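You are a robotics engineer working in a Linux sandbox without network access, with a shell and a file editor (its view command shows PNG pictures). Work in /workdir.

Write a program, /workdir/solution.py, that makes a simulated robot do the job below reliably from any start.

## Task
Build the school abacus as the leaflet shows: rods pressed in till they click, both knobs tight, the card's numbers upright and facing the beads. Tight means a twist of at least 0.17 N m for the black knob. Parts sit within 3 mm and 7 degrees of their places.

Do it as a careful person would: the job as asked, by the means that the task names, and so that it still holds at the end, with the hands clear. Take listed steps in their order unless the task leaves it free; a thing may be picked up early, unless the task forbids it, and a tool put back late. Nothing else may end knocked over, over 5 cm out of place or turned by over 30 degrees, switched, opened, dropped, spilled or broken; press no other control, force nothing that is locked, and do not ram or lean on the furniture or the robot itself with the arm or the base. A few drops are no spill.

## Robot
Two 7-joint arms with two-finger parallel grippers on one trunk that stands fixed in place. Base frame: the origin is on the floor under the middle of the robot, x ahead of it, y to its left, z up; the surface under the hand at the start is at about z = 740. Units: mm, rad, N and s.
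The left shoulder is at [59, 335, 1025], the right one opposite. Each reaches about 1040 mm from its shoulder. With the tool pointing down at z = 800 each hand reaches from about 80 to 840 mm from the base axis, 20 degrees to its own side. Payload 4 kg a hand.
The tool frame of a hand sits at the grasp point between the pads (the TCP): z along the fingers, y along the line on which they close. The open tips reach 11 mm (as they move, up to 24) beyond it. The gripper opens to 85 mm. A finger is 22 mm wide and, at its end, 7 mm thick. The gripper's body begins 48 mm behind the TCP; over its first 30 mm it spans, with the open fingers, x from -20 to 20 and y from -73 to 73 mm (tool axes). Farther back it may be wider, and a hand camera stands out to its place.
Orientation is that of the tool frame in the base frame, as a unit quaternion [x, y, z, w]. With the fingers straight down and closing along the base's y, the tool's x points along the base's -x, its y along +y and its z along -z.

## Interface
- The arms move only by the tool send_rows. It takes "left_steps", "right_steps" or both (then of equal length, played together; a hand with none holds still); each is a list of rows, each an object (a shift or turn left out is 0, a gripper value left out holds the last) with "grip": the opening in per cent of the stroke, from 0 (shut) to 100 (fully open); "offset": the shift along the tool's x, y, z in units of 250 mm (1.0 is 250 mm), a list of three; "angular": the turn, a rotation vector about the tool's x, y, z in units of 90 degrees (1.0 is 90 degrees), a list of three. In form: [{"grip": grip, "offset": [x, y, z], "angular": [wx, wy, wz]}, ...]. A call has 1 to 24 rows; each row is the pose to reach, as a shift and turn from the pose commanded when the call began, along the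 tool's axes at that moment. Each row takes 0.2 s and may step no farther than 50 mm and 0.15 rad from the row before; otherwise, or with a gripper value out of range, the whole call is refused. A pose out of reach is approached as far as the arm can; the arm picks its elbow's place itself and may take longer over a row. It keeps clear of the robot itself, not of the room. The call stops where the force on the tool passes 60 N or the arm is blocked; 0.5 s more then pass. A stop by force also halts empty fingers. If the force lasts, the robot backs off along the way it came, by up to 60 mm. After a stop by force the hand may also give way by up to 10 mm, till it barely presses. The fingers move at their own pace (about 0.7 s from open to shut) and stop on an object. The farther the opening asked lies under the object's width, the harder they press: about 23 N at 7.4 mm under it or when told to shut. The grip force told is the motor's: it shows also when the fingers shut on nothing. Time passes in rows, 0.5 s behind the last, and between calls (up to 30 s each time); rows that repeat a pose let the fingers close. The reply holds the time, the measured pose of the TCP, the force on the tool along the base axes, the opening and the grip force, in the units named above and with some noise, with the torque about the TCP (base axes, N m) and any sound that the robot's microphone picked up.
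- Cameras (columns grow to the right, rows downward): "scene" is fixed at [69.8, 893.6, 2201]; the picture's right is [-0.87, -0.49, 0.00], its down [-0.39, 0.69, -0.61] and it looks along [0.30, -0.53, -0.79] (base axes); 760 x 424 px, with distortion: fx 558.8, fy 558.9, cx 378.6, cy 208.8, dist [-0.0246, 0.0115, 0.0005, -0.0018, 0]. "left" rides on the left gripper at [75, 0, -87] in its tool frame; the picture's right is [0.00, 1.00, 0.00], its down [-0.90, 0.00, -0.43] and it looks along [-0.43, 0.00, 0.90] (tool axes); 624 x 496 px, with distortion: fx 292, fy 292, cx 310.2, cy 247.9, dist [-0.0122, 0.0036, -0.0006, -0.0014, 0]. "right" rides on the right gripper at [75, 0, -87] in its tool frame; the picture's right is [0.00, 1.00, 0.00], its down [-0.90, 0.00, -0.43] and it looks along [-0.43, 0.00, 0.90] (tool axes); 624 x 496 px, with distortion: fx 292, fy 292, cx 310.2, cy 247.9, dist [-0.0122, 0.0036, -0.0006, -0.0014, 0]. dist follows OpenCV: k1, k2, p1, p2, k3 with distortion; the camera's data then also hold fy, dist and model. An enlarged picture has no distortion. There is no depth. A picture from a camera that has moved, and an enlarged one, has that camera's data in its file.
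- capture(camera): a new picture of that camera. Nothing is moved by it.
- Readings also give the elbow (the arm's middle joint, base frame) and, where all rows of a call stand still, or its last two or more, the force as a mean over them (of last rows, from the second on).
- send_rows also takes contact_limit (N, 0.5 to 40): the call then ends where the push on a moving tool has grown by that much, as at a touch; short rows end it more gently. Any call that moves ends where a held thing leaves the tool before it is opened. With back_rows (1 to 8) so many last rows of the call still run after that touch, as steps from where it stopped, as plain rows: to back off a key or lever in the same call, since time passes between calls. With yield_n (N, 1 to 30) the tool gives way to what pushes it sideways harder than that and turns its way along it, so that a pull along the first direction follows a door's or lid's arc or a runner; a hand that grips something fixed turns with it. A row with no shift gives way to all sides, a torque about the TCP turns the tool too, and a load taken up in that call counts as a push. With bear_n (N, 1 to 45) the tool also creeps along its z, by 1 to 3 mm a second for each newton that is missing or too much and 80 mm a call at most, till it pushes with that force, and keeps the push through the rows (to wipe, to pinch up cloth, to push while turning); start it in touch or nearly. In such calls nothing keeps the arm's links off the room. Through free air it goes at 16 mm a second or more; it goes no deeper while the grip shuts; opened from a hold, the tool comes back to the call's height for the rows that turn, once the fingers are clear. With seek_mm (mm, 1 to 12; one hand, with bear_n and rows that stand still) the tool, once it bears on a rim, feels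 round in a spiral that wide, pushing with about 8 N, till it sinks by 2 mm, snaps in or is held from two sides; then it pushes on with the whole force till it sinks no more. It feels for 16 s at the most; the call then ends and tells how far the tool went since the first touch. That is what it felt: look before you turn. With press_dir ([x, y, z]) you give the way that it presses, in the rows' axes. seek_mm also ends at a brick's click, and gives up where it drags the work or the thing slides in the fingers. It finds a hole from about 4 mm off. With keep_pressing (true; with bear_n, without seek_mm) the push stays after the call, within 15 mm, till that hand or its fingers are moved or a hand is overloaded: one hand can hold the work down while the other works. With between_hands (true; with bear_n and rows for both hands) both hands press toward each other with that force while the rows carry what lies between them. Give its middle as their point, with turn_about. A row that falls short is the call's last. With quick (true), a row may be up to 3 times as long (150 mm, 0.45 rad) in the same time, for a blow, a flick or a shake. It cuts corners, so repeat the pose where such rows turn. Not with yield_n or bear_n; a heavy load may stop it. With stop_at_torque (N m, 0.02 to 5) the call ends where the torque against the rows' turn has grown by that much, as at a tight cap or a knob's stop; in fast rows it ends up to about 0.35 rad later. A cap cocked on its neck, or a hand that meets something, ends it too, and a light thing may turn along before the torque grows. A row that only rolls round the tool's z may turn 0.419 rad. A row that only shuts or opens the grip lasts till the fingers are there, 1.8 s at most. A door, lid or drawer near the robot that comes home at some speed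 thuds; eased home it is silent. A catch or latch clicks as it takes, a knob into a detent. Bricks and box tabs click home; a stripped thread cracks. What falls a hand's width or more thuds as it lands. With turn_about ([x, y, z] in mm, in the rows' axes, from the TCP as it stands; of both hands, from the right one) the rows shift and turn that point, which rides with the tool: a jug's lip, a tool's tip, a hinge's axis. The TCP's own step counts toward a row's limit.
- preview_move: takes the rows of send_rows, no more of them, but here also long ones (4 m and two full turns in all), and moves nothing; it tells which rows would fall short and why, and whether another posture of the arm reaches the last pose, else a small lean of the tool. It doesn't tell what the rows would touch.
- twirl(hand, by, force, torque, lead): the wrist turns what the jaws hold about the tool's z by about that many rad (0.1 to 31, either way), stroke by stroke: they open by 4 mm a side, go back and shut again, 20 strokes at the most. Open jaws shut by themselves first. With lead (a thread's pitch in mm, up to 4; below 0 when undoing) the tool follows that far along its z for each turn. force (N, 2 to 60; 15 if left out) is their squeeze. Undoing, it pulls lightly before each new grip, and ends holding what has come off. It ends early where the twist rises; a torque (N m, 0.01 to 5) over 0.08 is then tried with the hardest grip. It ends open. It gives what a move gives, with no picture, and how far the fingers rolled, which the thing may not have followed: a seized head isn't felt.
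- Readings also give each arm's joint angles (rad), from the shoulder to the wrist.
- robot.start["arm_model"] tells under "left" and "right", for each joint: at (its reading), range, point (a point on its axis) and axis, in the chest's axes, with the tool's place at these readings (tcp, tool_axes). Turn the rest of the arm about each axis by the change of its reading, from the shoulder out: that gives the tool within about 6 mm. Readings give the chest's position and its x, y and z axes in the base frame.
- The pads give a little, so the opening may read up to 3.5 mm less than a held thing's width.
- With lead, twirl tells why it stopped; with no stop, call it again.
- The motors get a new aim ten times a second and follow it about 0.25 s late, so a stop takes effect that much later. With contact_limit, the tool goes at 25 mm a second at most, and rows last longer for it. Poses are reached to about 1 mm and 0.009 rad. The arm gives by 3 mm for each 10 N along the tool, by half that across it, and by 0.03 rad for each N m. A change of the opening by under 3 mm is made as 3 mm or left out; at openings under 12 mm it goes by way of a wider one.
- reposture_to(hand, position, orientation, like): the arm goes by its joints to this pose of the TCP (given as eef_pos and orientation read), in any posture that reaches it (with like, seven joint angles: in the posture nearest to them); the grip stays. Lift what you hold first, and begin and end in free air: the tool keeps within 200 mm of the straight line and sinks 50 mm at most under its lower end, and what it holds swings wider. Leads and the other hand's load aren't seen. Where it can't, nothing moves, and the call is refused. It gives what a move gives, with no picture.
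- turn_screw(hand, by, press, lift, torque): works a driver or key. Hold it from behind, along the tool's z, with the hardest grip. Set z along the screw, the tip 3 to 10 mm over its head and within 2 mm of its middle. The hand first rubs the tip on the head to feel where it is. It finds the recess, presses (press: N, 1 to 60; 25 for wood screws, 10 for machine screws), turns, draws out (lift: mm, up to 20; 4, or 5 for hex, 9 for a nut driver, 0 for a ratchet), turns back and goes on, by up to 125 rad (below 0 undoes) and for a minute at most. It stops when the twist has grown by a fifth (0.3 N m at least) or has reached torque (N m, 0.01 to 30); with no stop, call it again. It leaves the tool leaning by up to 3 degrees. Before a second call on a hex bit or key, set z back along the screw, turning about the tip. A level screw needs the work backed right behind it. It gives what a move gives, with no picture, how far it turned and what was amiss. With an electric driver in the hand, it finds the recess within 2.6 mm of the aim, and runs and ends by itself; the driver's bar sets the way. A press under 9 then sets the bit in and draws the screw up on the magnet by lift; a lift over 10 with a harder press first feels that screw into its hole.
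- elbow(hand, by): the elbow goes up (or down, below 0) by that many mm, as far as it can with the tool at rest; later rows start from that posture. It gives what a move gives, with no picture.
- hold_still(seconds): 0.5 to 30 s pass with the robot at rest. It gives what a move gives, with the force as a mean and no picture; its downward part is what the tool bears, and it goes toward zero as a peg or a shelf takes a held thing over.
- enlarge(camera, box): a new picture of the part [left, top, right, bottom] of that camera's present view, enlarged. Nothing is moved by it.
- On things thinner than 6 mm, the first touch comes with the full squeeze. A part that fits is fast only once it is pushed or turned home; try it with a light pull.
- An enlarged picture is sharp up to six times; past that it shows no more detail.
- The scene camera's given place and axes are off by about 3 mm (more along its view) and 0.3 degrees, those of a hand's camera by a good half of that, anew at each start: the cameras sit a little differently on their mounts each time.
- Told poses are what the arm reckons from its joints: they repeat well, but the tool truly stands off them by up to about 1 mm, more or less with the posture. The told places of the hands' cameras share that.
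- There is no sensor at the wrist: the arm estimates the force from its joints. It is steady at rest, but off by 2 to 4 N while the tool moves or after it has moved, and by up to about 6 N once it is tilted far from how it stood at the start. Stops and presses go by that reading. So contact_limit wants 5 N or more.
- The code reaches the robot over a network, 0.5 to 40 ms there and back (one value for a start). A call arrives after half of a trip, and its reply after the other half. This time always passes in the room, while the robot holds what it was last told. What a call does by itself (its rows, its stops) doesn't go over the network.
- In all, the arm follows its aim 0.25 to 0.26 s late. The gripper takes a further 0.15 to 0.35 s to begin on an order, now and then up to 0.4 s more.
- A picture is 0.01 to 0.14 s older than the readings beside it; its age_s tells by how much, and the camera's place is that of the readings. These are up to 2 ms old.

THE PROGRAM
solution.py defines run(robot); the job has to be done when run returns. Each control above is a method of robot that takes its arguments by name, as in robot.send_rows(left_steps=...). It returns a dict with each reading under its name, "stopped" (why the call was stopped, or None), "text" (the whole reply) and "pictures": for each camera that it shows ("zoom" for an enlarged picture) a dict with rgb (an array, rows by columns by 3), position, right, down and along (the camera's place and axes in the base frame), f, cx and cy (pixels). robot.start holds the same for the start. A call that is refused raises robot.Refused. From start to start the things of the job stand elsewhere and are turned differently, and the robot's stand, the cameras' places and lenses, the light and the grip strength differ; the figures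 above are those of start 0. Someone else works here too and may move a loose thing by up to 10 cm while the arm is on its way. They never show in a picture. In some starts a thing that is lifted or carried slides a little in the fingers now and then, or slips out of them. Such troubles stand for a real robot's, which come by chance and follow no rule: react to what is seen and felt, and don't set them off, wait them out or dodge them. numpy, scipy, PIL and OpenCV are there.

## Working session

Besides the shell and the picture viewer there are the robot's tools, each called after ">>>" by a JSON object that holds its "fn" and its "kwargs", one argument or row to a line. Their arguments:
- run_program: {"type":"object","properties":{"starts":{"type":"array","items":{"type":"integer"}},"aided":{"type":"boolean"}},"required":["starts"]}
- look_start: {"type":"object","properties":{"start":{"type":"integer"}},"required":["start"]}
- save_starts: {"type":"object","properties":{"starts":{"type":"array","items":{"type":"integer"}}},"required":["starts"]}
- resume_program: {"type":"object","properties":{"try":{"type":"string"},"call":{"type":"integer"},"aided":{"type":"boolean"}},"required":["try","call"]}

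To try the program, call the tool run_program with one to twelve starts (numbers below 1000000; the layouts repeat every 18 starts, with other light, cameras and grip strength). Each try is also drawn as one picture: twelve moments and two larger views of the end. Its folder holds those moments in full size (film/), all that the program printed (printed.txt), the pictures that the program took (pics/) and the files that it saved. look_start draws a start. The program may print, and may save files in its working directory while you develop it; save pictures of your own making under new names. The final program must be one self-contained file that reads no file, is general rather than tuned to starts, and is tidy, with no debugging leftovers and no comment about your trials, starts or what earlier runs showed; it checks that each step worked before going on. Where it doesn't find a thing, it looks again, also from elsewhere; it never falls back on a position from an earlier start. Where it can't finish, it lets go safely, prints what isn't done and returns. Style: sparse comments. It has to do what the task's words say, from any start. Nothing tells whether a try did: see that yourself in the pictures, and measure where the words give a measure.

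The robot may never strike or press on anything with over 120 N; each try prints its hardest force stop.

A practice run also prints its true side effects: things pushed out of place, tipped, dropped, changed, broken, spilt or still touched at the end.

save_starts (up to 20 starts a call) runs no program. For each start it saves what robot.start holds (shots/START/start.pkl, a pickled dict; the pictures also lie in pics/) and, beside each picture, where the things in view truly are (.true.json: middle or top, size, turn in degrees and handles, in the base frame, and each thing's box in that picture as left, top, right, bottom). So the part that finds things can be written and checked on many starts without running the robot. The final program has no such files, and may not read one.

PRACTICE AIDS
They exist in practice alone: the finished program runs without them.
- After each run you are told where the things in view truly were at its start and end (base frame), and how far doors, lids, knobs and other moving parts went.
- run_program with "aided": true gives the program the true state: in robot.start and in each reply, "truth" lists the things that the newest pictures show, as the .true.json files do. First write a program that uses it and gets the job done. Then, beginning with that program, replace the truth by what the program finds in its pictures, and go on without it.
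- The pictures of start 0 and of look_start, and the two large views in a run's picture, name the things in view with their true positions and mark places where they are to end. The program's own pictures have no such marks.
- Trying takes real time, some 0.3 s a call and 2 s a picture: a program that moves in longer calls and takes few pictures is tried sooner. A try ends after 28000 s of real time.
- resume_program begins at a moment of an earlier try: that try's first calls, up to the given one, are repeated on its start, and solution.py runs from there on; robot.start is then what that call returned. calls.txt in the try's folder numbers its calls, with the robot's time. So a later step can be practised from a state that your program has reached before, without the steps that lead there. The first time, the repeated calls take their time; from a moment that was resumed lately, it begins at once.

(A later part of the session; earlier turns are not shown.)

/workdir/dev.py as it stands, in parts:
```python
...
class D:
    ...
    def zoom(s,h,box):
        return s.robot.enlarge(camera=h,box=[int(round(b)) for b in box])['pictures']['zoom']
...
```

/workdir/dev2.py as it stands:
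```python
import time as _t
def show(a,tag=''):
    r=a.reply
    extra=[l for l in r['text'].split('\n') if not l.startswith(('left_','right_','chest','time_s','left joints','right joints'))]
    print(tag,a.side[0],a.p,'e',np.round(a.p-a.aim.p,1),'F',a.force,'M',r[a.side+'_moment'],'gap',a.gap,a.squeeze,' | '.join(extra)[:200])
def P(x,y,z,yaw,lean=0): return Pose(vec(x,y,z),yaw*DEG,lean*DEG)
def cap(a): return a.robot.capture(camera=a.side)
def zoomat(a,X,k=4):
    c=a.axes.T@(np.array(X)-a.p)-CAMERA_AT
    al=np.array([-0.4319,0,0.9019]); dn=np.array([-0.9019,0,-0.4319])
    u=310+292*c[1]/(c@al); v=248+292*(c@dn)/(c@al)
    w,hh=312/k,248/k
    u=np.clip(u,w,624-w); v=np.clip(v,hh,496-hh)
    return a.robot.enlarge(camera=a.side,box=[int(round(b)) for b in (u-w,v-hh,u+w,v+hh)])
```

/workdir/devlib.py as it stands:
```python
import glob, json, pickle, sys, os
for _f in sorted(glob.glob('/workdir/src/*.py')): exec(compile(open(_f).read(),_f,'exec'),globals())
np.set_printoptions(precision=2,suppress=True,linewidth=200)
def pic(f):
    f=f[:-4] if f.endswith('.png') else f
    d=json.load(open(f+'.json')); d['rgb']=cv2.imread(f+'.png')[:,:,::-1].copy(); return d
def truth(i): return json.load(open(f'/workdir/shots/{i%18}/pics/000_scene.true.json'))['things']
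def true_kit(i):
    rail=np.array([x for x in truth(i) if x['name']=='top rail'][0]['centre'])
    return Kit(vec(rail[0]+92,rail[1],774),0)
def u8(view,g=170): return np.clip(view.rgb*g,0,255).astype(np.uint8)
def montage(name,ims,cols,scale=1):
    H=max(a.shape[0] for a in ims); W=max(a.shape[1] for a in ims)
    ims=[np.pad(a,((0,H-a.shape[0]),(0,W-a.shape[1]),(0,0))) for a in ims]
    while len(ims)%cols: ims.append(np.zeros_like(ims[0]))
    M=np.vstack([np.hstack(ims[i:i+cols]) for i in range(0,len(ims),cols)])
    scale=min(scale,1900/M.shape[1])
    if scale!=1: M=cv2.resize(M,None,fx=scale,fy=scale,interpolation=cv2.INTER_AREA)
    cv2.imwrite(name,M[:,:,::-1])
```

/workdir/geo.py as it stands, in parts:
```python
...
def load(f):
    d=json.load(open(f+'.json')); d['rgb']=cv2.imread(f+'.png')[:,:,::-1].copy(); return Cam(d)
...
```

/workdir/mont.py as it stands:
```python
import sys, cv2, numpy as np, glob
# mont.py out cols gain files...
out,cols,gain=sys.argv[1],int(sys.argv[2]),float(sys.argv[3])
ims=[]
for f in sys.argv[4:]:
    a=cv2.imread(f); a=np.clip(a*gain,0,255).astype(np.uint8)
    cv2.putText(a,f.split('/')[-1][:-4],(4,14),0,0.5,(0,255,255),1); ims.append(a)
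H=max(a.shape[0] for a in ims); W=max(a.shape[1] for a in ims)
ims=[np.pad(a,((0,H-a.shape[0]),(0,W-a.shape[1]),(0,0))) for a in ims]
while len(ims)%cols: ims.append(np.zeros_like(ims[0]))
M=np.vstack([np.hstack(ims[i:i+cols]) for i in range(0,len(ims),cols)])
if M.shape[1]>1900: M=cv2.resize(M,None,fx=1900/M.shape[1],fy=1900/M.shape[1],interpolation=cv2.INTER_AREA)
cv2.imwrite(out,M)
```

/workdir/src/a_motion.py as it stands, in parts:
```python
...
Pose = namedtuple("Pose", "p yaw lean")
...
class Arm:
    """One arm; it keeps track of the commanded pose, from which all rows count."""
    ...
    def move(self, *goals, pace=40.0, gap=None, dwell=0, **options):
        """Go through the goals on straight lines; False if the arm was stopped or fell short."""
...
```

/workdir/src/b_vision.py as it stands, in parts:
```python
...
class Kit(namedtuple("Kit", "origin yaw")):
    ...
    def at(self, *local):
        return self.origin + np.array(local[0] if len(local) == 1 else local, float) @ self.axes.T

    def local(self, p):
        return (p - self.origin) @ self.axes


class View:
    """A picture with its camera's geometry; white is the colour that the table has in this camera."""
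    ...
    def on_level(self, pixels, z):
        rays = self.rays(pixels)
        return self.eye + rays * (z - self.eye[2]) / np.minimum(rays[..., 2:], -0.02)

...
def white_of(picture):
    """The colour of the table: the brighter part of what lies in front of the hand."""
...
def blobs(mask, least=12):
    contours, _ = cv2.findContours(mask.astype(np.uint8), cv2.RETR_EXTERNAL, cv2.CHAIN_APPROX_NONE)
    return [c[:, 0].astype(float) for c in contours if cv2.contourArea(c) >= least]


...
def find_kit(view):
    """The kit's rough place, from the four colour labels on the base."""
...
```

```bash
cd /workdir && python3 - <<'E'
from devlib import *
for i in range(18):
    k=true_kit(i)
    s=set()
    out=[]
    for c in ('scene','left','right'):
        for t in json.load(open(f'shots/{i}/pics/000_{c}.true.json'))['things']:
            if 'knob' in t['name'] and tuple(t['centre']) not in s:
                s.add(tuple(t['centre'])); out.append((k.local(np.array(t['centre'])).round().tolist(),t['tilt'],t['yaw']))
    print(i,k.origin,out)
E
```

```text
0 [552. -60. 774.] []
1 [602. -60. 774.] []
2 [502.  90. 774.] []
3 [602. -10. 774.] []
4 [602.  90. 774.] []
5 [552. 140. 774.] []
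6 [602. 140. 774.] []
7 [602.  90. 774.] []
8 [552. -60. 774.] []
9 [552. -60. 774.] []
10 [552.  90. 774.] []
11 [602.  40. 774.] []
12 [602.  90. 774.] []
13 [552. -10. 774.] []
14 [652.  90. 774.] []
15 [652.  90. 774.] []
16 [652. -60. 774.] []
17 [502. -10. 774.] []
```

```bash
cd /workdir && python3 mont.py tmp/a.png 3 1.3 shots/5/pics/000_right.png shots/11/pics/000_right.png shots/13/pics/000_right.png shots/5/pics/000_left.png shots/11/pics/000_left.png shots/13/pics/000_left.png; python3 mont.py tmp/b.png 3 1.3 runs/008_start10/pics/0*zoom.png runs/013_start0/pics/0*zoom.png; cat runs/008_start10/pics/006_zoom.json
```

```text
{"position": [260.1, -751.3, 1161.1], "right": [0.9552, -0.2959, 0.0], "down": [-0.1148, -0.3705, -0.9217], "along": [0.2727, 0.8804, -0.3879], "f": 986.5, "cx": 121.7, "cy": 400.2, "age_s": 0.108}[ WARN:0@0.212] global loadsave.cpp:275 findDecoder imread_('runs/013_start0/pics/0*zoom.png'): can't open/read file: check file path/integrity
Traceback (most recent call last):
  File "/workdir/mont.py", line 6, in <module>
    a=cv2.imread(f); a=np.clip(a*gain,0,255).astype(np.uint8)
                               ~^~~~~
TypeError: unsupported operand type(s) for *: 'NoneType' and 'float'
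```

View /workdir/tmp/a.png

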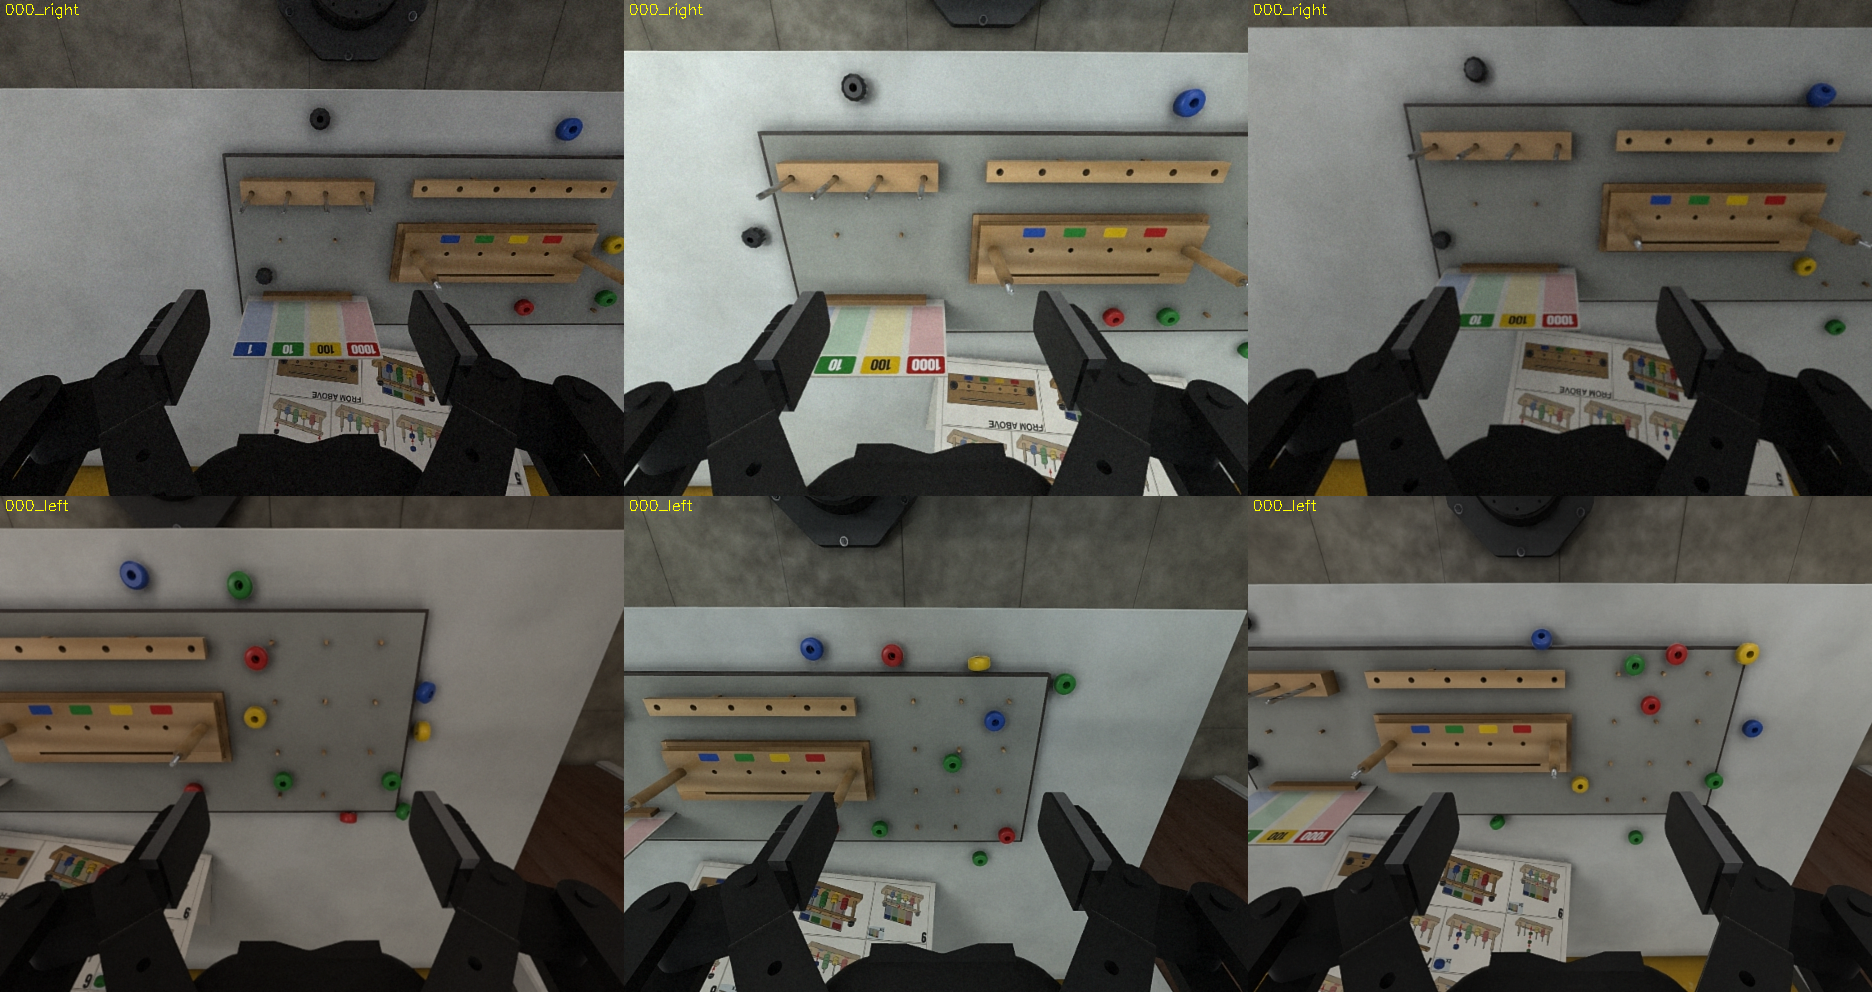

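View /workdir/tmp/b.png

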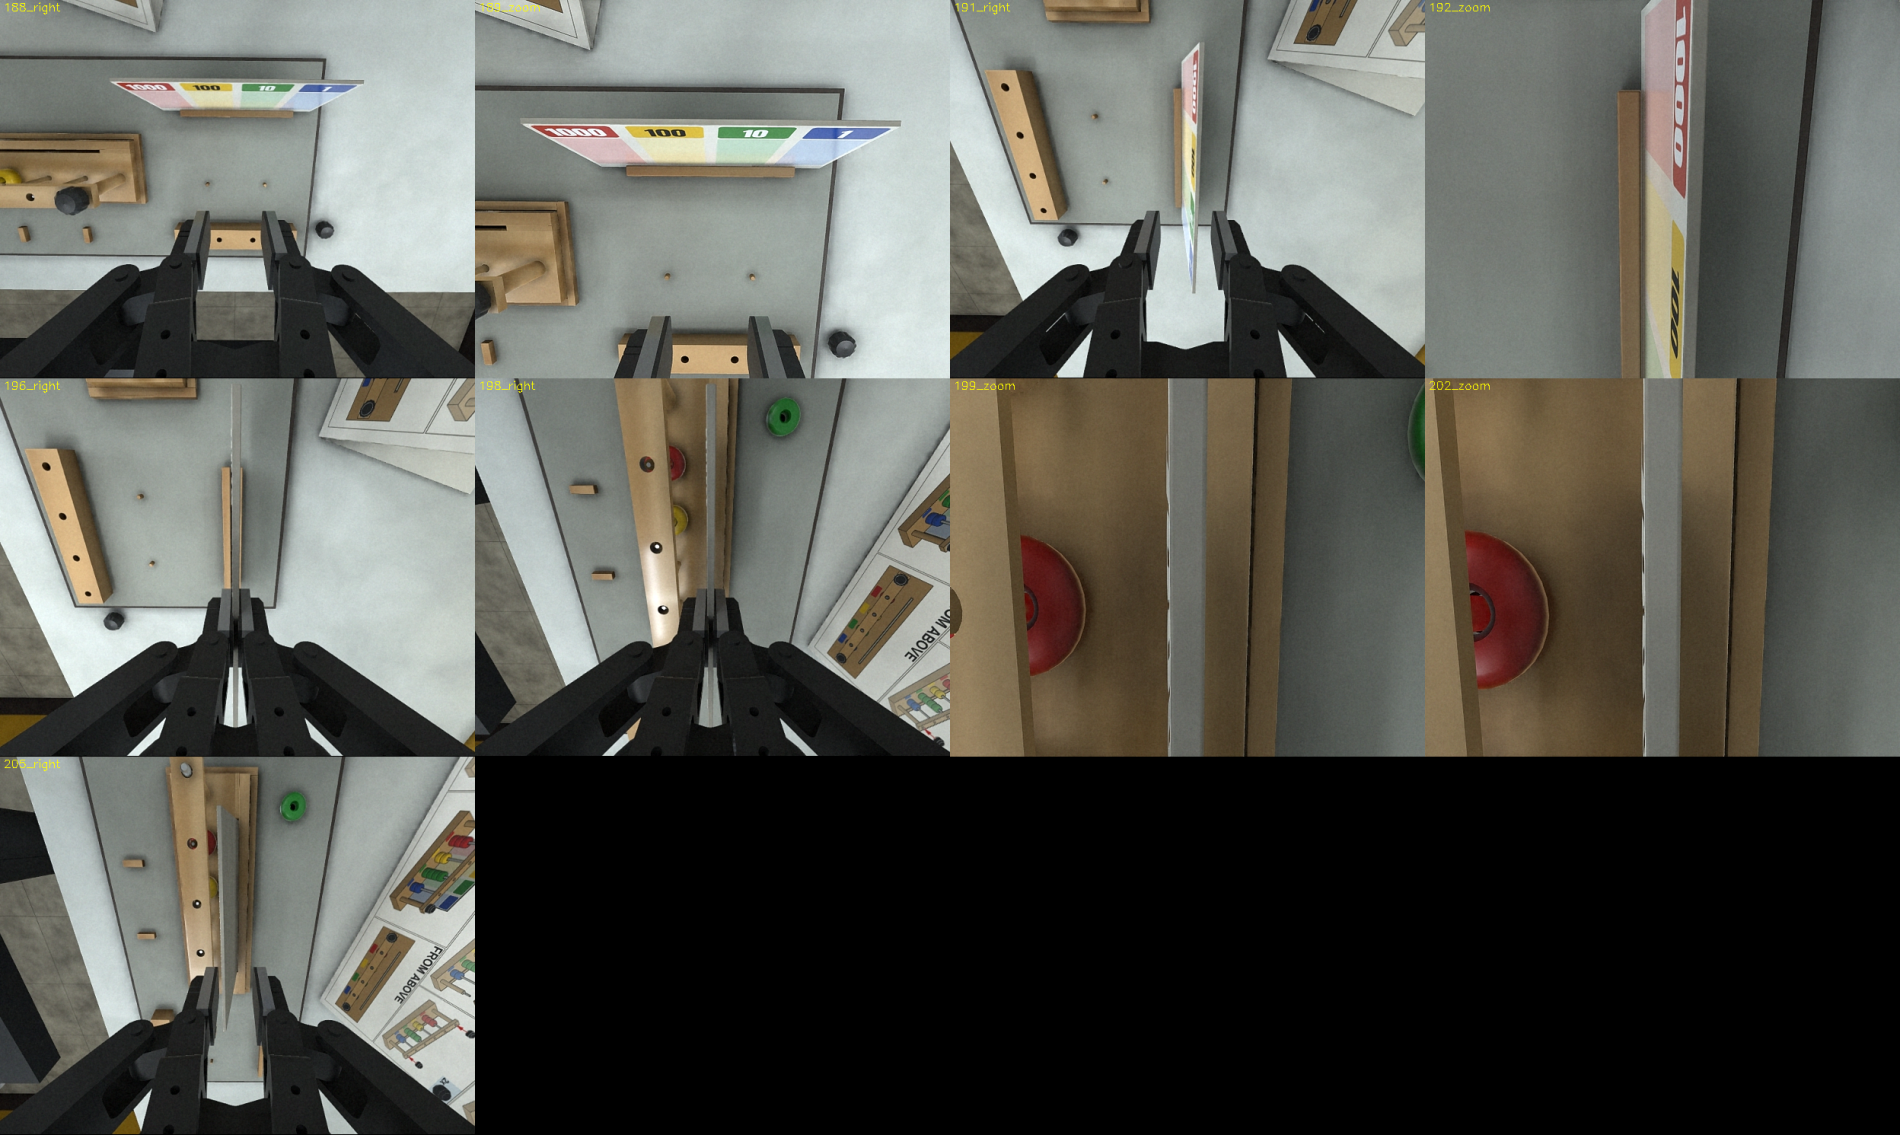

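```bash
cd /workdir && cat > exp.py <<'E'
def run(robot):
    t0=_t.time(); print('begin',_t.strftime('%H:%M:%S'))
    L,R=Arm(robot,'left'),Arm(robot,'right')
    pics=robot.start['pictures']
    wl,wr=white_of(pics['left']),white_of(pics['right'])
    kit=find_kit(View(pics['left'],wl)) or find_kit(View(pics['right'],wr))
    print(kit)
    p=kit.at(-130,-300,300)
    R.move(Pose(p,R.aim.yaw,R.aim.lean)); 
    v=View(cap(R)['pictures']['right'],wr)
    n=0
    for c in blobs(cv2.morphologyEx((v.grey<0.3).astype(np.uint8),cv2.MORPH_OPEN,np.ones((7,7))),60):
        a=cv2.contourArea(c.astype(np.float32)); m=c.mean(axis=0)
        if a<900 and np.ptp(v.rgb[int(m[1]),int(m[0])])<0.08 and n<3:
            k=kit.local(v.on_level(m,755))
            if -210<k[0]<260:
                n+=1
                print(k)
                u=np.clip(m[0],40,584); w=np.clip(m[1],32,464)
                r=robot.enlarge(camera='right',box=[int(u-40),int(w-32),int(u+40),int(w+32)])
                print([(t['centre'],t['yaw'],t['tilt'],t['foot_top_z']) for t in r['truth'] if 'knob' in t['name']])
    print(_t.time()-t0)
E
cat src/a_motion.py src/b_vision.py dev2.py exp.py > solution.py
```

```text
(no output)
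```

>>> {"fn": "run_program", "kwargs": {
  "starts": [0,1,2,3,4,5,6,7,8],
  "aided": true
}}

```text
start 0: the program ran to its end; ended at 2 s after 3 calls; force stops 0; side effects: none; picture: runs/014_start0/film.png
truly, at the start (base frame, mm): red bead middle [553.0, 244.0, 759.0], turned -9.0 degrees; red bead middle [713.0, 293.0, 751.0], turned 56.0 degrees; red bead middle [411.0, 65.0, 753.0], turned -75.0 degrees; yellow bead middle [488.0, 336.0, 747.0], turned 134.0 degrees; yellow bead middle [656.0, 266.0, 759.0], turned 162.0 degrees; green bead middle [731.0, 212.0, 747.0], turned 38.0 degrees; green bead middle [401.0, 220.0, 747.0], turned 69.0 degrees; green bead middle [476.0, 234.0, 759.0], turned 78.0 degrees; green bead middle [648.0, 48.0, 759.0], turned 95.0 degrees; blue bead middle [398.0, 305.0, 747.0], turned -116.0 degrees; blue bead middle [631.0, 127.0, 759.0], turned 88.0 degrees; top rail middle [460.0, -60.0, 765.0], turned -90.0 degrees; number card middle [643.0, -330.0, 814.0], turned -90.0 degrees; steel rod middle [467.0, -261.0, 798.0], turned -90.0 degrees; steel rod middle [467.0, -307.0, 798.0], turned -90.0 degrees; steel rod middle [467.0, -354.0, 798.0], turned -90.0 degrees
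truly, at the end (base frame, mm): red bead middle [553.0, 244.0, 759.0], turned -9.0 degrees; red bead middle [713.0, 293.0, 751.0], turned 56.0 degrees; red bead middle [411.0, 65.0, 753.0], turned -75.0 degrees; yellow bead middle [488.0, 336.0, 747.0], turned 134.0 degrees; yellow bead middle [656.0, 266.0, 759.0], turned 162.0 degrees; green bead middle [731.0, 212.0, 747.0], turned 38.0 degrees; green bead middle [401.0, 220.0, 747.0], turned 69.0 degrees; green bead middle [476.0, 234.0, 759.0], turned 78.0 degrees; green bead middle [648.0, 48.0, 759.0], turned 95.0 degrees; blue bead middle [398.0, 305.0, 747.0], turned -116.0 degrees; blue bead middle [631.0, 127.0, 759.0], turned 88.0 degrees; top rail middle [460.0, -60.0, 765.0], turned -90.0 degrees; number card middle [643.0, -330.0, 814.0], turned -90.0 degrees; steel rod middle [467.0, -261.0, 798.0], turned -90.0 degrees; steel rod middle [467.0, -307.0, 798.0], turned -90.0 degrees; steel rod middle [467.0, -354.0, 798.0], turned -90.0 degrees
begin 10:53:30
Kit(origin=array([556.07736887, -64.01237629, 774.        ]), yaw=0.003399562576559308)
[  22.299721  -213.4660159  -19.       ]
[]
4.373287677764893

start 1: the program ran to its end; ended at 2 s after 5 calls; force stops 0; side effects: none; picture: runs/014_start1/film.png
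truly, at the start (base frame, mm): red bead middle [548.0, 156.0, 759.0], turned -8.0 degrees; red bead middle [781.0, 230.0, 747.0], turned -179.0 degrees; red bead middle [485.0, 365.0, 747.0], turned -101.0 degrees; yellow bead middle [599.0, 346.0, 747.0], turned 136.0 degrees; yellow bead middle [496.0, 175.0, 759.0], turned 156.0 degrees; green bead middle [731.0, 313.0, 759.0], turned -148.0 degrees; green bead middle [492.0, 292.0, 759.0], turned -46.0 degrees; green bead middle [650.0, 366.0, 747.0], turned -119.0 degrees; green bead middle [721.0, 63.0, 759.0], turned 87.0 degrees; blue bead middle [720.0, -68.0, 759.0], turned -62.0 degrees; blue bead middle [690.0, 154.0, 759.0], turned -23.0 degrees; top rail middle [510.0, -60.0, 765.0], turned -90.0 degrees; number card middle [693.0, -330.0, 814.0], turned -90.0 degrees; steel rod middle [517.0, -261.0, 798.0], turned -90.0 degrees; steel rod middle [517.0, -307.0, 798.0], turned -90.0 degrees; steel rod middle [517.0, -354.0, 798.0], turned -90.0 degrees
truly, at the end (base frame, mm): red bead middle [548.0, 156.0, 759.0], turned -8.0 degrees; red bead middle [781.0, 230.0, 747.0], turned -179.0 degrees; red bead middle [485.0, 365.0, 747.0], turned -101.0 degrees; yellow bead middle [599.0, 346.0, 747.0], turned 136.0 degrees; yellow bead middle [496.0, 175.0, 759.0], turned 156.0 degrees; green bead middle [731.0, 313.0, 759.0], turned -148.0 degrees; green bead middle [492.0, 292.0, 759.0], turned -46.0 degrees; green bead middle [650.0, 366.0, 747.0], turned -119.0 degrees; green bead middle [721.0, 63.0, 759.0], turned 87.0 degrees; blue bead middle [720.0, -68.0, 759.0], turned -62.0 degrees; blue bead middle [690.0, 154.0, 759.0], turned -23.0 degrees; top rail middle [510.0, -60.0, 765.0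], turned -90.0 degrees; number card middle [693.0, -330.0, 814.0], turned -90.0 degrees; steel rod middle [517.0, -261.0, 798.0], turned -90.0 degrees; steel rod middle [517.0, -307.0, 798.0], turned -90.0 degrees; steel rod middle [517.0, -354.0, 798.0], turned -90.0 degrees
begin 10:53:31
Kit(origin=array([599.84044272, -59.26720112, 774.        ]), yaw=0.0005262690774489878)
[121.61996024 -22.24411576 -19.        ]
[]
[  66.58164517 -234.01960299  -19.        ]
[]
[  11.87444987 -340.49737132  -19.        ]
[]
6.12487268447876

start 2: the program ran to its end; ended at 2 s after 4 calls; force stops 0; side effects: none; picture: runs/014_start2/film.png
truly, at the start (base frame, mm): red bead middle [664.0, 239.0, 747.0], turned -116.0 degrees; red bead middle [627.0, 408.0, 759.0], turned 25.0 degrees; red bead middle [515.0, 487.0, 747.0], turned 7.0 degrees; yellow bead middle [386.0, 329.0, 759.0], turned 150.0 degrees; yellow bead middle [578.0, 490.0, 747.0], turned -120.0 degrees; green bead middle [627.0, 495.0, 747.0], turned -166.0 degrees; green bead middle [348.0, 126.0, 747.0], turned 18.0 degrees; green bead middle [623.0, 102.0, 759.0], turned 69.0 degrees; green bead middle [614.0, 238.0, 759.0], turned 6.0 degrees; blue bead middle [607.0, 173.0, 759.0], turned -44.0 degrees; blue bead middle [545.0, 263.0, 759.0], turned -22.0 degrees; top rail middle [410.0, 90.0, 765.0], turned -90.0 degrees; number card middle [593.0, -180.0, 814.0], turned -90.0 degrees; steel rod middle [417.0, -111.0, 798.0], turned -90.0 degrees; steel rod middle [417.0, -157.0, 798.0], turned -90.0 degrees; steel rod middle [417.0, -204.0, 798.0], turned -90.0 degrees
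truly, at the end (base frame, mm): red bead middle [664.0, 239.0, 747.0], turned -116.0 degrees; red bead middle [627.0, 408.0, 759.0], turned 25.0 degrees; red bead middle [515.0, 487.0, 747.0], turned 7.0 degrees; yellow bead middle [386.0, 329.0, 759.0], turned 150.0 degrees; yellow bead middle [578.0, 490.0, 747.0], turned -120.0 degrees; green bead middle [627.0, 495.0, 747.0], turned -166.0 degrees; green bead middle [348.0, 126.0, 747.0], turned 18.0 degrees; green bead middle [623.0, 102.0, 759.0], turned 69.0 degrees; green bead middle [614.0, 238.0, 759.0], turned 6.0 degrees; blue bead middle [607.0, 173.0, 759.0], turned -44.0 degrees; blue bead middle [545.0, 263.0, 759.0], turned -22.0 degrees; top rail middle [410.0, 90.0, 765.0], turned -90.0 degrees; number card middle [593.0, -180.0, 814.0], turned -90.0 degrees; steel rod middle [417.0, -111.0, 798.0], turned -90.0 degrees; steel rod middle [417.0, -157.0, 798.0], turned -90.0 degrees; steel rod middle [417.0, -204.0, 798.0], turned -90.0 degrees
begin 10:53:52
Kit(origin=array([502.62132519,  88.6757231 , 774.        ]), yaw=-0.0013201515146298178)
[  65.02397634 -315.11732746  -19.        ]
[]
[ -71.85792293 -412.27702352  -19.        ]
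[]
4.333826780319214

start 3: the program ran to its end; ended at 1 s after 4 calls; force stops 0; side effects: none; picture: runs/014_start3/film.png
truly, at the start (base frame, mm): red bead middle [710.0, 96.0, 759.0], turned -39.0 degrees; red bead middle [799.0, 235.0, 747.0], turned -123.0 degrees; red bead middle [461.0, 163.0, 753.0], turned 77.0 degrees; yellow bead middle [631.0, 155.0, 759.0], turned -88.0 degrees; yellow bead middle [640.0, 294.0, 759.0], turned -170.0 degrees; green bead middle [770.0, 298.0, 747.0], turned -101.0 degrees; green bead middle [678.0, 246.0, 759.0], turned 87.0 degrees; green bead middle [524.0, 290.0, 759.0], turned 143.0 degrees; green bead middle [477.0, 394.0, 747.0], turned 162.0 degrees; blue bead middle [601.0, 384.0, 747.0], turned 59.0 degrees; blue bead middle [694.0, 302.0, 759.0], turned 17.0 degrees; top rail middle [510.0, -10.0, 765.0], turned -90.0 degrees; number card middle [693.0, -280.0, 814.0], turned -90.0 degrees; steel rod middle [517.0, -211.0, 798.0], turned -90.0 degrees; steel rod middle [517.0, -257.0, 798.0], turned -90.0 degrees; steel rod middle [517.0, -304.0, 798.0], turned -90.0 degrees
truly, at the end (base frame, mm): red bead middle [710.0, 96.0, 759.0], turned -39.0 degrees; red bead middle [799.0, 235.0, 747.0], turned -123.0 degrees; red bead middle [461.0, 163.0, 753.0], turned 77.0 degrees; yellow bead middle [631.0, 155.0, 759.0], turned -88.0 degrees; yellow bead middle [640.0, 294.0, 759.0], turned -170.0 degrees; green bead middle [770.0, 298.0, 747.0], turned -101.0 degrees; green bead middle [678.0, 246.0, 759.0], turned 87.0 degrees; green bead middle [524.0, 290.0, 759.0], turned 143.0 degrees; green bead middle [477.0, 394.0, 747.0], turned 162.0 degrees; blue bead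 middle [601.0, 384.0, 747.0], turned 59.0 degrees; blue bead middle [694.0, 302.0, 759.0], turned 17.0 degrees; top rail middle [510.0, -10.0, 765.0], turned -90.0 degrees; number card middle [693.0, -280.0, 814.0], turned -90.0 degrees; steel rod middle [517.0, -211.0, 798.0], turned -90.0 degrees; steel rod middle [517.0, -257.0, 798.0], turned -90.0 degrees; steel rod middle [517.0, -304.0, 798.0], turned -90.0 degrees
begin 10:53:06
Kit(origin=array([597.87635852, -11.11747167, 774.        ]), yaw=0.0024296626479542935)
[  39.48881799 -232.38982238  -19.        ]
[]
[-121.58632813 -363.69839333  -19.        ]
[]
4.994619369506836

start 4: the program ran to its end; ended at 2 s after 3 calls; force stops 0; side effects: none; picture: runs/014_start4/film.png
truly, at the start (base frame, mm): red bead middle [456.0, 233.0, 753.0], turned 77.0 degrees; red bead middle [779.0, 383.0, 747.0], turned -178.0 degrees; red bead middle [453.0, 478.0, 747.0], turned 68.0 degrees; yellow bead middle [701.0, 66.0, 759.0], turned 171.0 degrees; yellow bead middle [694.0, 188.0, 759.0], turned 83.0 degrees; green bead middle [732.0, 395.0, 759.0], turned 32.0 degrees; green bead middle [454.0, 121.0, 747.0], turned 28.0 degrees; green bead middle [584.0, 374.0, 759.0], turned -80.0 degrees; green bead middle [696.0, 464.0, 759.0], turned -54.0 degrees; blue bead middle [648.0, 383.0, 759.0], turned -96.0 degrees; blue bead middle [451.0, 315.0, 747.0], turned -56.0 degrees; top rail middle [510.0, 90.0, 765.0], turned -90.0 degrees; number card middle [693.0, -180.0, 814.0], turned -90.0 degrees; steel rod middle [517.0, -111.0, 798.0], turned -90.0 degrees; steel rod middle [517.0, -157.0, 798.0], turned -90.0 degrees; steel rod middle [517.0, -204.0, 798.0], turned -90.0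 degrees
truly, at the end (base frame, mm): red bead middle [456.0, 233.0, 753.0], turned 77.0 degrees; red bead middle [779.0, 383.0, 747.0], turned -178.0 degrees; red bead middle [453.0, 478.0, 747.0], turned 68.0 degrees; yellow bead middle [701.0, 66.0, 759.0], turned 171.0 degrees; yellow bead middle [694.0, 188.0, 759.0], turned 83.0 degrees; green bead middle [732.0, 395.0, 759.0], turned 32.0 degrees; green bead middle [454.0, 121.0, 747.0], turned 28.0 degrees; green bead middle [584.0, 374.0, 759.0], turned -80.0 degrees; green bead middle [696.0, 464.0, 759.0], turned -54.0 degrees; blue bead middle [648.0, 383.0, 759.0], turned -96.0 degrees; blue bead middle [451.0, 315.0, 747.0], turned -56.0 degrees; top rail middle [510.0, 90.0, 765.0], turned -90.0 degrees; number card middle [693.0, -180.0, 814.0], turned -90.0 degrees; steel rod middle [517.0, -111.0, 798.0], turned -90.0 degrees; steel rod middle [517.0, -157.0, 798.0], turned -90.0 degrees; steel rod middle [517.0, -204.0, 798.0], turned -90.0 degrees
begin 10:53:07
Kit(origin=array([602.57486195,  90.97748587, 774.        ]), yaw=-0.00534471297277947)
[ -41.58865125 -340.668274    -19.        ]
[]
4.212842226028442

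start 5: the program ran to its end; ended at 1 s after 4 calls; force stops 0; side effects: none; picture: runs/014_start5/film.png
truly, at the start (base frame, mm): red bead middle [657.0, 223.0, 759.0], turned -155.0 degrees; red bead middle [708.0, 447.0, 753.0], turned -83.0 degrees; red bead middle [472.0, 327.0, 759.0], turned -169.0 degrees; yellow bead middle [566.0, 535.0, 753.0], turned 178.0 degrees; yellow bead middle [544.0, 320.0, 759.0], turned -5.0 degrees; green bead middle [698.0, 530.0, 752.0], turned -120.0 degrees; green bead middle [639.0, 502.0, 759.0], turned 107.0 degrees; green bead middle [398.0, 313.0, 747.0], turned 99.0 degrees; green bead middle [639.0, 351.0, 759.0], turned -26.0 degrees; blue bead middle [388.0, 202.0, 747.0], turned -61.0 degrees; blue bead middle [514.0, 532.0, 752.0], turned 107.0 degrees; top rail middle [460.0, 140.0, 765.0], turned -90.0 degrees; number card middle [643.0, -130.0, 814.0], turned -90.0 degrees; steel rod middle [467.0, -61.0, 798.0], turned -90.0 degrees; steel rod middle [467.0, -107.0, 798.0], turned -90.0 degrees; steel rod middle [467.0, -154.0, 798.0], turned -90.0 degrees
truly, at the end (base frame, mm): red bead middle [657.0, 223.0, 759.0], turned -155.0 degrees; red bead middle [708.0, 447.0, 753.0], turned -83.0 degrees; red bead middle [472.0, 327.0, 759.0], turned -169.0 degrees; yellow bead middle [566.0, 535.0, 753.0], turned 178.0 degrees; yellow bead middle [544.0, 320.0, 759.0], turned -5.0 degrees; green bead middle [698.0, 530.0, 752.0], turned -120.0 degrees; green bead middle [639.0, 502.0, 759.0], turned 107.0 degrees; green bead middle [398.0, 313.0, 747.0], turned 99.0 degrees; green bead middle [639.0, 351.0, 759.0], turned -26.0 degrees; blue bead middle [388.0, 202.0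, 747.0], turned -61.0 degrees; blue bead middle [514.0, 532.0, 752.0], turned 107.0 degrees; top rail middle [460.0, 140.0, 765.0], turned -90.0 degrees; number card middle [643.0, -130.0, 814.0], turned -90.0 degrees; steel rod middle [467.0, -61.0, 798.0], turned -90.0 degrees; steel rod middle [467.0, -107.0, 798.0], turned -90.0 degrees; steel rod middle [467.0, -154.0, 798.0], turned -90.0 degrees
begin 10:53:06
Kit(origin=array([553.19767633, 140.02553505, 774.        ]), yaw=0.0035041485925164555)
[  46.28611679 -336.76033289  -19.        ]
[]
[-175.78341819 -254.99844592  -19.        ]
[]
5.2418951988220215

start 6: the program ran to its end; ended at 2 s after 4 calls; force stops 0; side effects: none; picture: runs/014_start6/film.png
truly, at the start (base frame, mm): red bead middle [606.0, 497.0, 759.0], turned 81.0 degrees; red bead middle [771.0, 492.0, 747.0], turned -155.0 degrees; red bead middle [527.0, 558.0, 747.0], turned 63.0 degrees; yellow bead middle [448.0, 466.0, 747.0], turned 68.0 degrees; yellow bead middle [733.0, 117.0, 759.0], turned -175.0 degrees; green bead middle [768.0, 363.0, 747.0], turned -169.0 degrees; green bead middle [708.0, 481.0, 759.0], turned 11.0 degrees; green bead middle [737.0, 216.0, 759.0], turned -162.0 degrees; green bead middle [458.0, 367.0, 753.0], turned -77.0 degrees; blue bead middle [459.0, 325.0, 752.0], turned -40.0 degrees; blue bead middle [654.0, 374.0, 759.0], turned 96.0 degrees; top rail middle [510.0, 140.0, 765.0], turned -90.0 degrees; number card middle [693.0, -130.0, 814.0], turned -90.0 degrees; steel rod middle [516.0, -61.0, 798.0], turned -90.0 degrees; steel rod middle [516.0, -107.0, 798.0], turned -90.0 degrees; steel rod middle [516.0, -154.0, 798.0], turned -90.0 degrees
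truly, at the end (base frame, mm): red bead middle [606.0, 497.0, 759.0], turned 81.0 degrees; red bead middle [771.0, 492.0, 747.0], turned -155.0 degrees; red bead middle [527.0, 558.0, 747.0], turned 63.0 degrees; yellow bead middle [448.0, 466.0, 747.0], turned 68.0 degrees; yellow bead middle [733.0, 117.0, 759.0], turned -175.0 degrees; green bead middle [768.0, 363.0, 747.0], turned -169.0 degrees; green bead middle [708.0, 481.0, 759.0], turned 11.0 degrees; green bead middle [737.0, 216.0, 759.0], turned -162.0 degrees; green bead middle [458.0, 367.0, 753.0], turned -77.0 degrees; blue bead middle [459.0, 325.0, 752.0], turned -40.0 degrees; blue bead middle [654.0, 374.0, 759.0], turned 96.0 degrees; top rail middle [510.0, 140.0, 765.0], turned -90.0 degrees; number card middle [693.0, -130.0, 814.0], turned -90.0 degrees; steel rod middle [516.0, -61.0, 798.0], turned -90.0 degrees; steel rod middle [516.0, -107.0, 798.0], turned -90.0 degrees; steel rod middle [516.0, -154.0, 798.0], turned -90.0 degrees
begin 10:53:07
Kit(origin=array([602.49813332, 139.78173977, 774.        ]), yaw=0.0021931237783357847)
[  56.29511493 -338.91142801  -19.        ]
[]
[-123.06136067 -283.38770682  -19.        ]
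[]
5.24314546585083

start 7: the program ran to its end; ended at 2 s after 3 calls; force stops 0; side effects: none; picture: runs/014_start7/film.png
truly, at the start (base frame, mm): red bead middle [590.0, 489.0, 747.0], turned -120.0 degrees; red bead middle [766.0, 309.0, 747.0], turned 118.0 degrees; red bead middle [452.0, 258.0, 747.0], turned 110.0 degrees; yellow bead middle [634.0, 331.0, 759.0], turned 12.0 degrees; yellow bead middle [664.0, 483.0, 753.0], turned 12.0 degrees; green bead middle [805.0, 395.0, 747.0], turned 142.0 degrees; green bead middle [662.0, 280.0, 759.0], turned -31.0 degrees; green bead middle [506.0, 395.0, 759.0], turned 113.0 degrees; green bead middle [450.0, 457.0, 747.0], turned -21.0 degrees; blue bead middle [731.0, 49.0, 759.0], turned 98.0 degrees; blue bead middle [687.0, 369.0, 759.0], turned 159.0 degrees; top rail middle [510.0, 90.0, 765.0], turned -90.0 degrees; number card middle [693.0, -180.0, 814.0], turned -90.0 degrees; steel rod middle [516.0, -111.0, 798.0], turned -90.0 degrees; steel rod middle [516.0, -157.0, 798.0], turned -90.0 degrees; steel rod middle [516.0, -204.0, 798.0], turned -90.0 degrees
truly, at the end (base frame, mm): red bead middle [590.0, 489.0, 747.0], turned -120.0 degrees; red bead middle [766.0, 309.0, 747.0], turned 118.0 degrees; red bead middle [452.0, 258.0, 747.0], turned 110.0 degrees; yellow bead middle [634.0, 331.0, 759.0], turned 12.0 degrees; yellow bead middle [664.0, 483.0, 753.0], turned 12.0 degrees; green bead middle [805.0, 395.0, 747.0], turned 142.0 degrees; green bead middle [662.0, 280.0, 759.0], turned -31.0 degrees; green bead middle [506.0, 395.0, 759.0], turned 113.0 degrees; green bead middle [450.0, 457.0, 747.0], turned -21.0 degrees; blue bead middle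 [731.0, 49.0, 759.0], turned 98.0 degrees; blue bead middle [687.0, 369.0, 759.0], turned 159.0 degrees; top rail middle [510.0, 90.0, 765.0], turned -90.0 degrees; number card middle [693.0, -180.0, 814.0], turned -90.0 degrees; steel rod middle [516.0, -111.0, 798.0], turned -90.0 degrees; steel rod middle [516.0, -157.0, 798.0], turned -90.0 degrees; steel rod middle [516.0, -204.0, 798.0], turned -90.0 degrees
begin 10:53:30
Kit(origin=array([602.86338416,  87.01543922, 774.        ]), yaw=0.0006857215314591835)
[-126.36839964 -184.91649225  -19.        ]
[]
4.761228084564209

start 8: the program ran to its end; ended at 2 s after 4 calls; force stops 0; side effects: none; picture: runs/014_start8/film.png
truly, at the start (base frame, mm): red bead middle [403.0, 21.0, 747.0], turned 143.0 degrees; red bead middle [726.0, 124.0, 747.0], turned 30.0 degrees; red bead middle [492.0, 338.0, 747.0], turned 62.0 degrees; yellow bead middle [518.0, 288.0, 759.0], turned -149.0 degrees; yellow bead middle [439.0, 208.0, 759.0], turned -14.0 degrees; green bead middle [738.0, 218.0, 747.0], turned -133.0 degrees; green bead middle [436.0, 357.0, 747.0], turned 53.0 degrees; green bead middle [648.0, 292.0, 759.0], turned -101.0 degrees; green bead middle [587.0, 355.0, 747.0], turned -111.0 degrees; blue bead middle [409.0, 290.0, 752.0], turned 107.0 degrees; blue bead middle [643.0, 134.0, 759.0], turned -57.0 degrees; top rail middle [460.0, -60.0, 765.0], turned -90.0 degrees; number card middle [643.0, -330.0, 814.0], turned -90.0 degrees; steel rod middle [466.0, -261.0, 798.0], turned -90.0 degrees; steel rod middle [466.0, -307.0, 798.0], turned -90.0 degrees; steel rod middle [466.0, -354.0, 798.0], turned -90.0 degrees
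truly, at the end (base frame, mm): red bead middle [403.0, 21.0, 747.0], turned 143.0 degrees; red bead middle [726.0, 124.0, 747.0], turned 30.0 degrees; red bead middle [492.0, 338.0, 747.0], turned 62.0 degrees; yellow bead middle [518.0, 288.0, 759.0], turned -149.0 degrees; yellow bead middle [439.0, 208.0, 759.0], turned -14.0 degrees; green bead middle [738.0, 218.0, 747.0], turned -133.0 degrees; green bead middle [436.0, 357.0, 747.0], turned 53.0 degrees; green bead middle [648.0, 292.0, 759.0], turned -101.0 degrees; green bead middle [587.0, 355.0, 747.0], turned -111.0 degrees; blue bead middle [409.0, 290.0, 752.0], turned 107.0 degrees; blue bead middle [643.0, 134.0, 759.0], turned -57.0 degrees; top rail middle [460.0, -60.0, 765.0], turned -90.0 degrees; number card middle [643.0, -330.0, 814.0], turned -90.0 degrees; steel rod middle [466.0, -261.0, 798.0], turned -90.0 degrees; steel rod middle [466.0, -307.0, 798.0], turned -90.0 degrees; steel rod middle [466.0, -354.0, 798.0], turned -90.0 degrees
begin 10:53:32
Kit(origin=array([551.48195186, -61.23464002, 774.        ]), yaw=-0.0015533572934151008)
[ -41.06887133 -287.23898332  -19.        ]
[]
[ -71.09453985 -401.61511178  -19.        ]
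[]
5.2888031005859375
```

```bash
cd /workdir; python3 - <<'E'
from devlib import *
ims=[]
for f in sorted(glob.glob('runs/014_start*/pics/*zoom.png')):
    a=pic(f)['rgb'].astype(float); a=(255*np.clip(a/np.percentile(a,95),0,1)**0.55).astype(np.uint8).copy()
    cv2.putText(a,f.split('/')[1][4:],(4,24),0,0.9,(255,0,0),2); ims.append(a)
print(a.shape)
montage('tmp/a.png',ims,6,0.6)
E
```

```text
(497, 624, 3)
```

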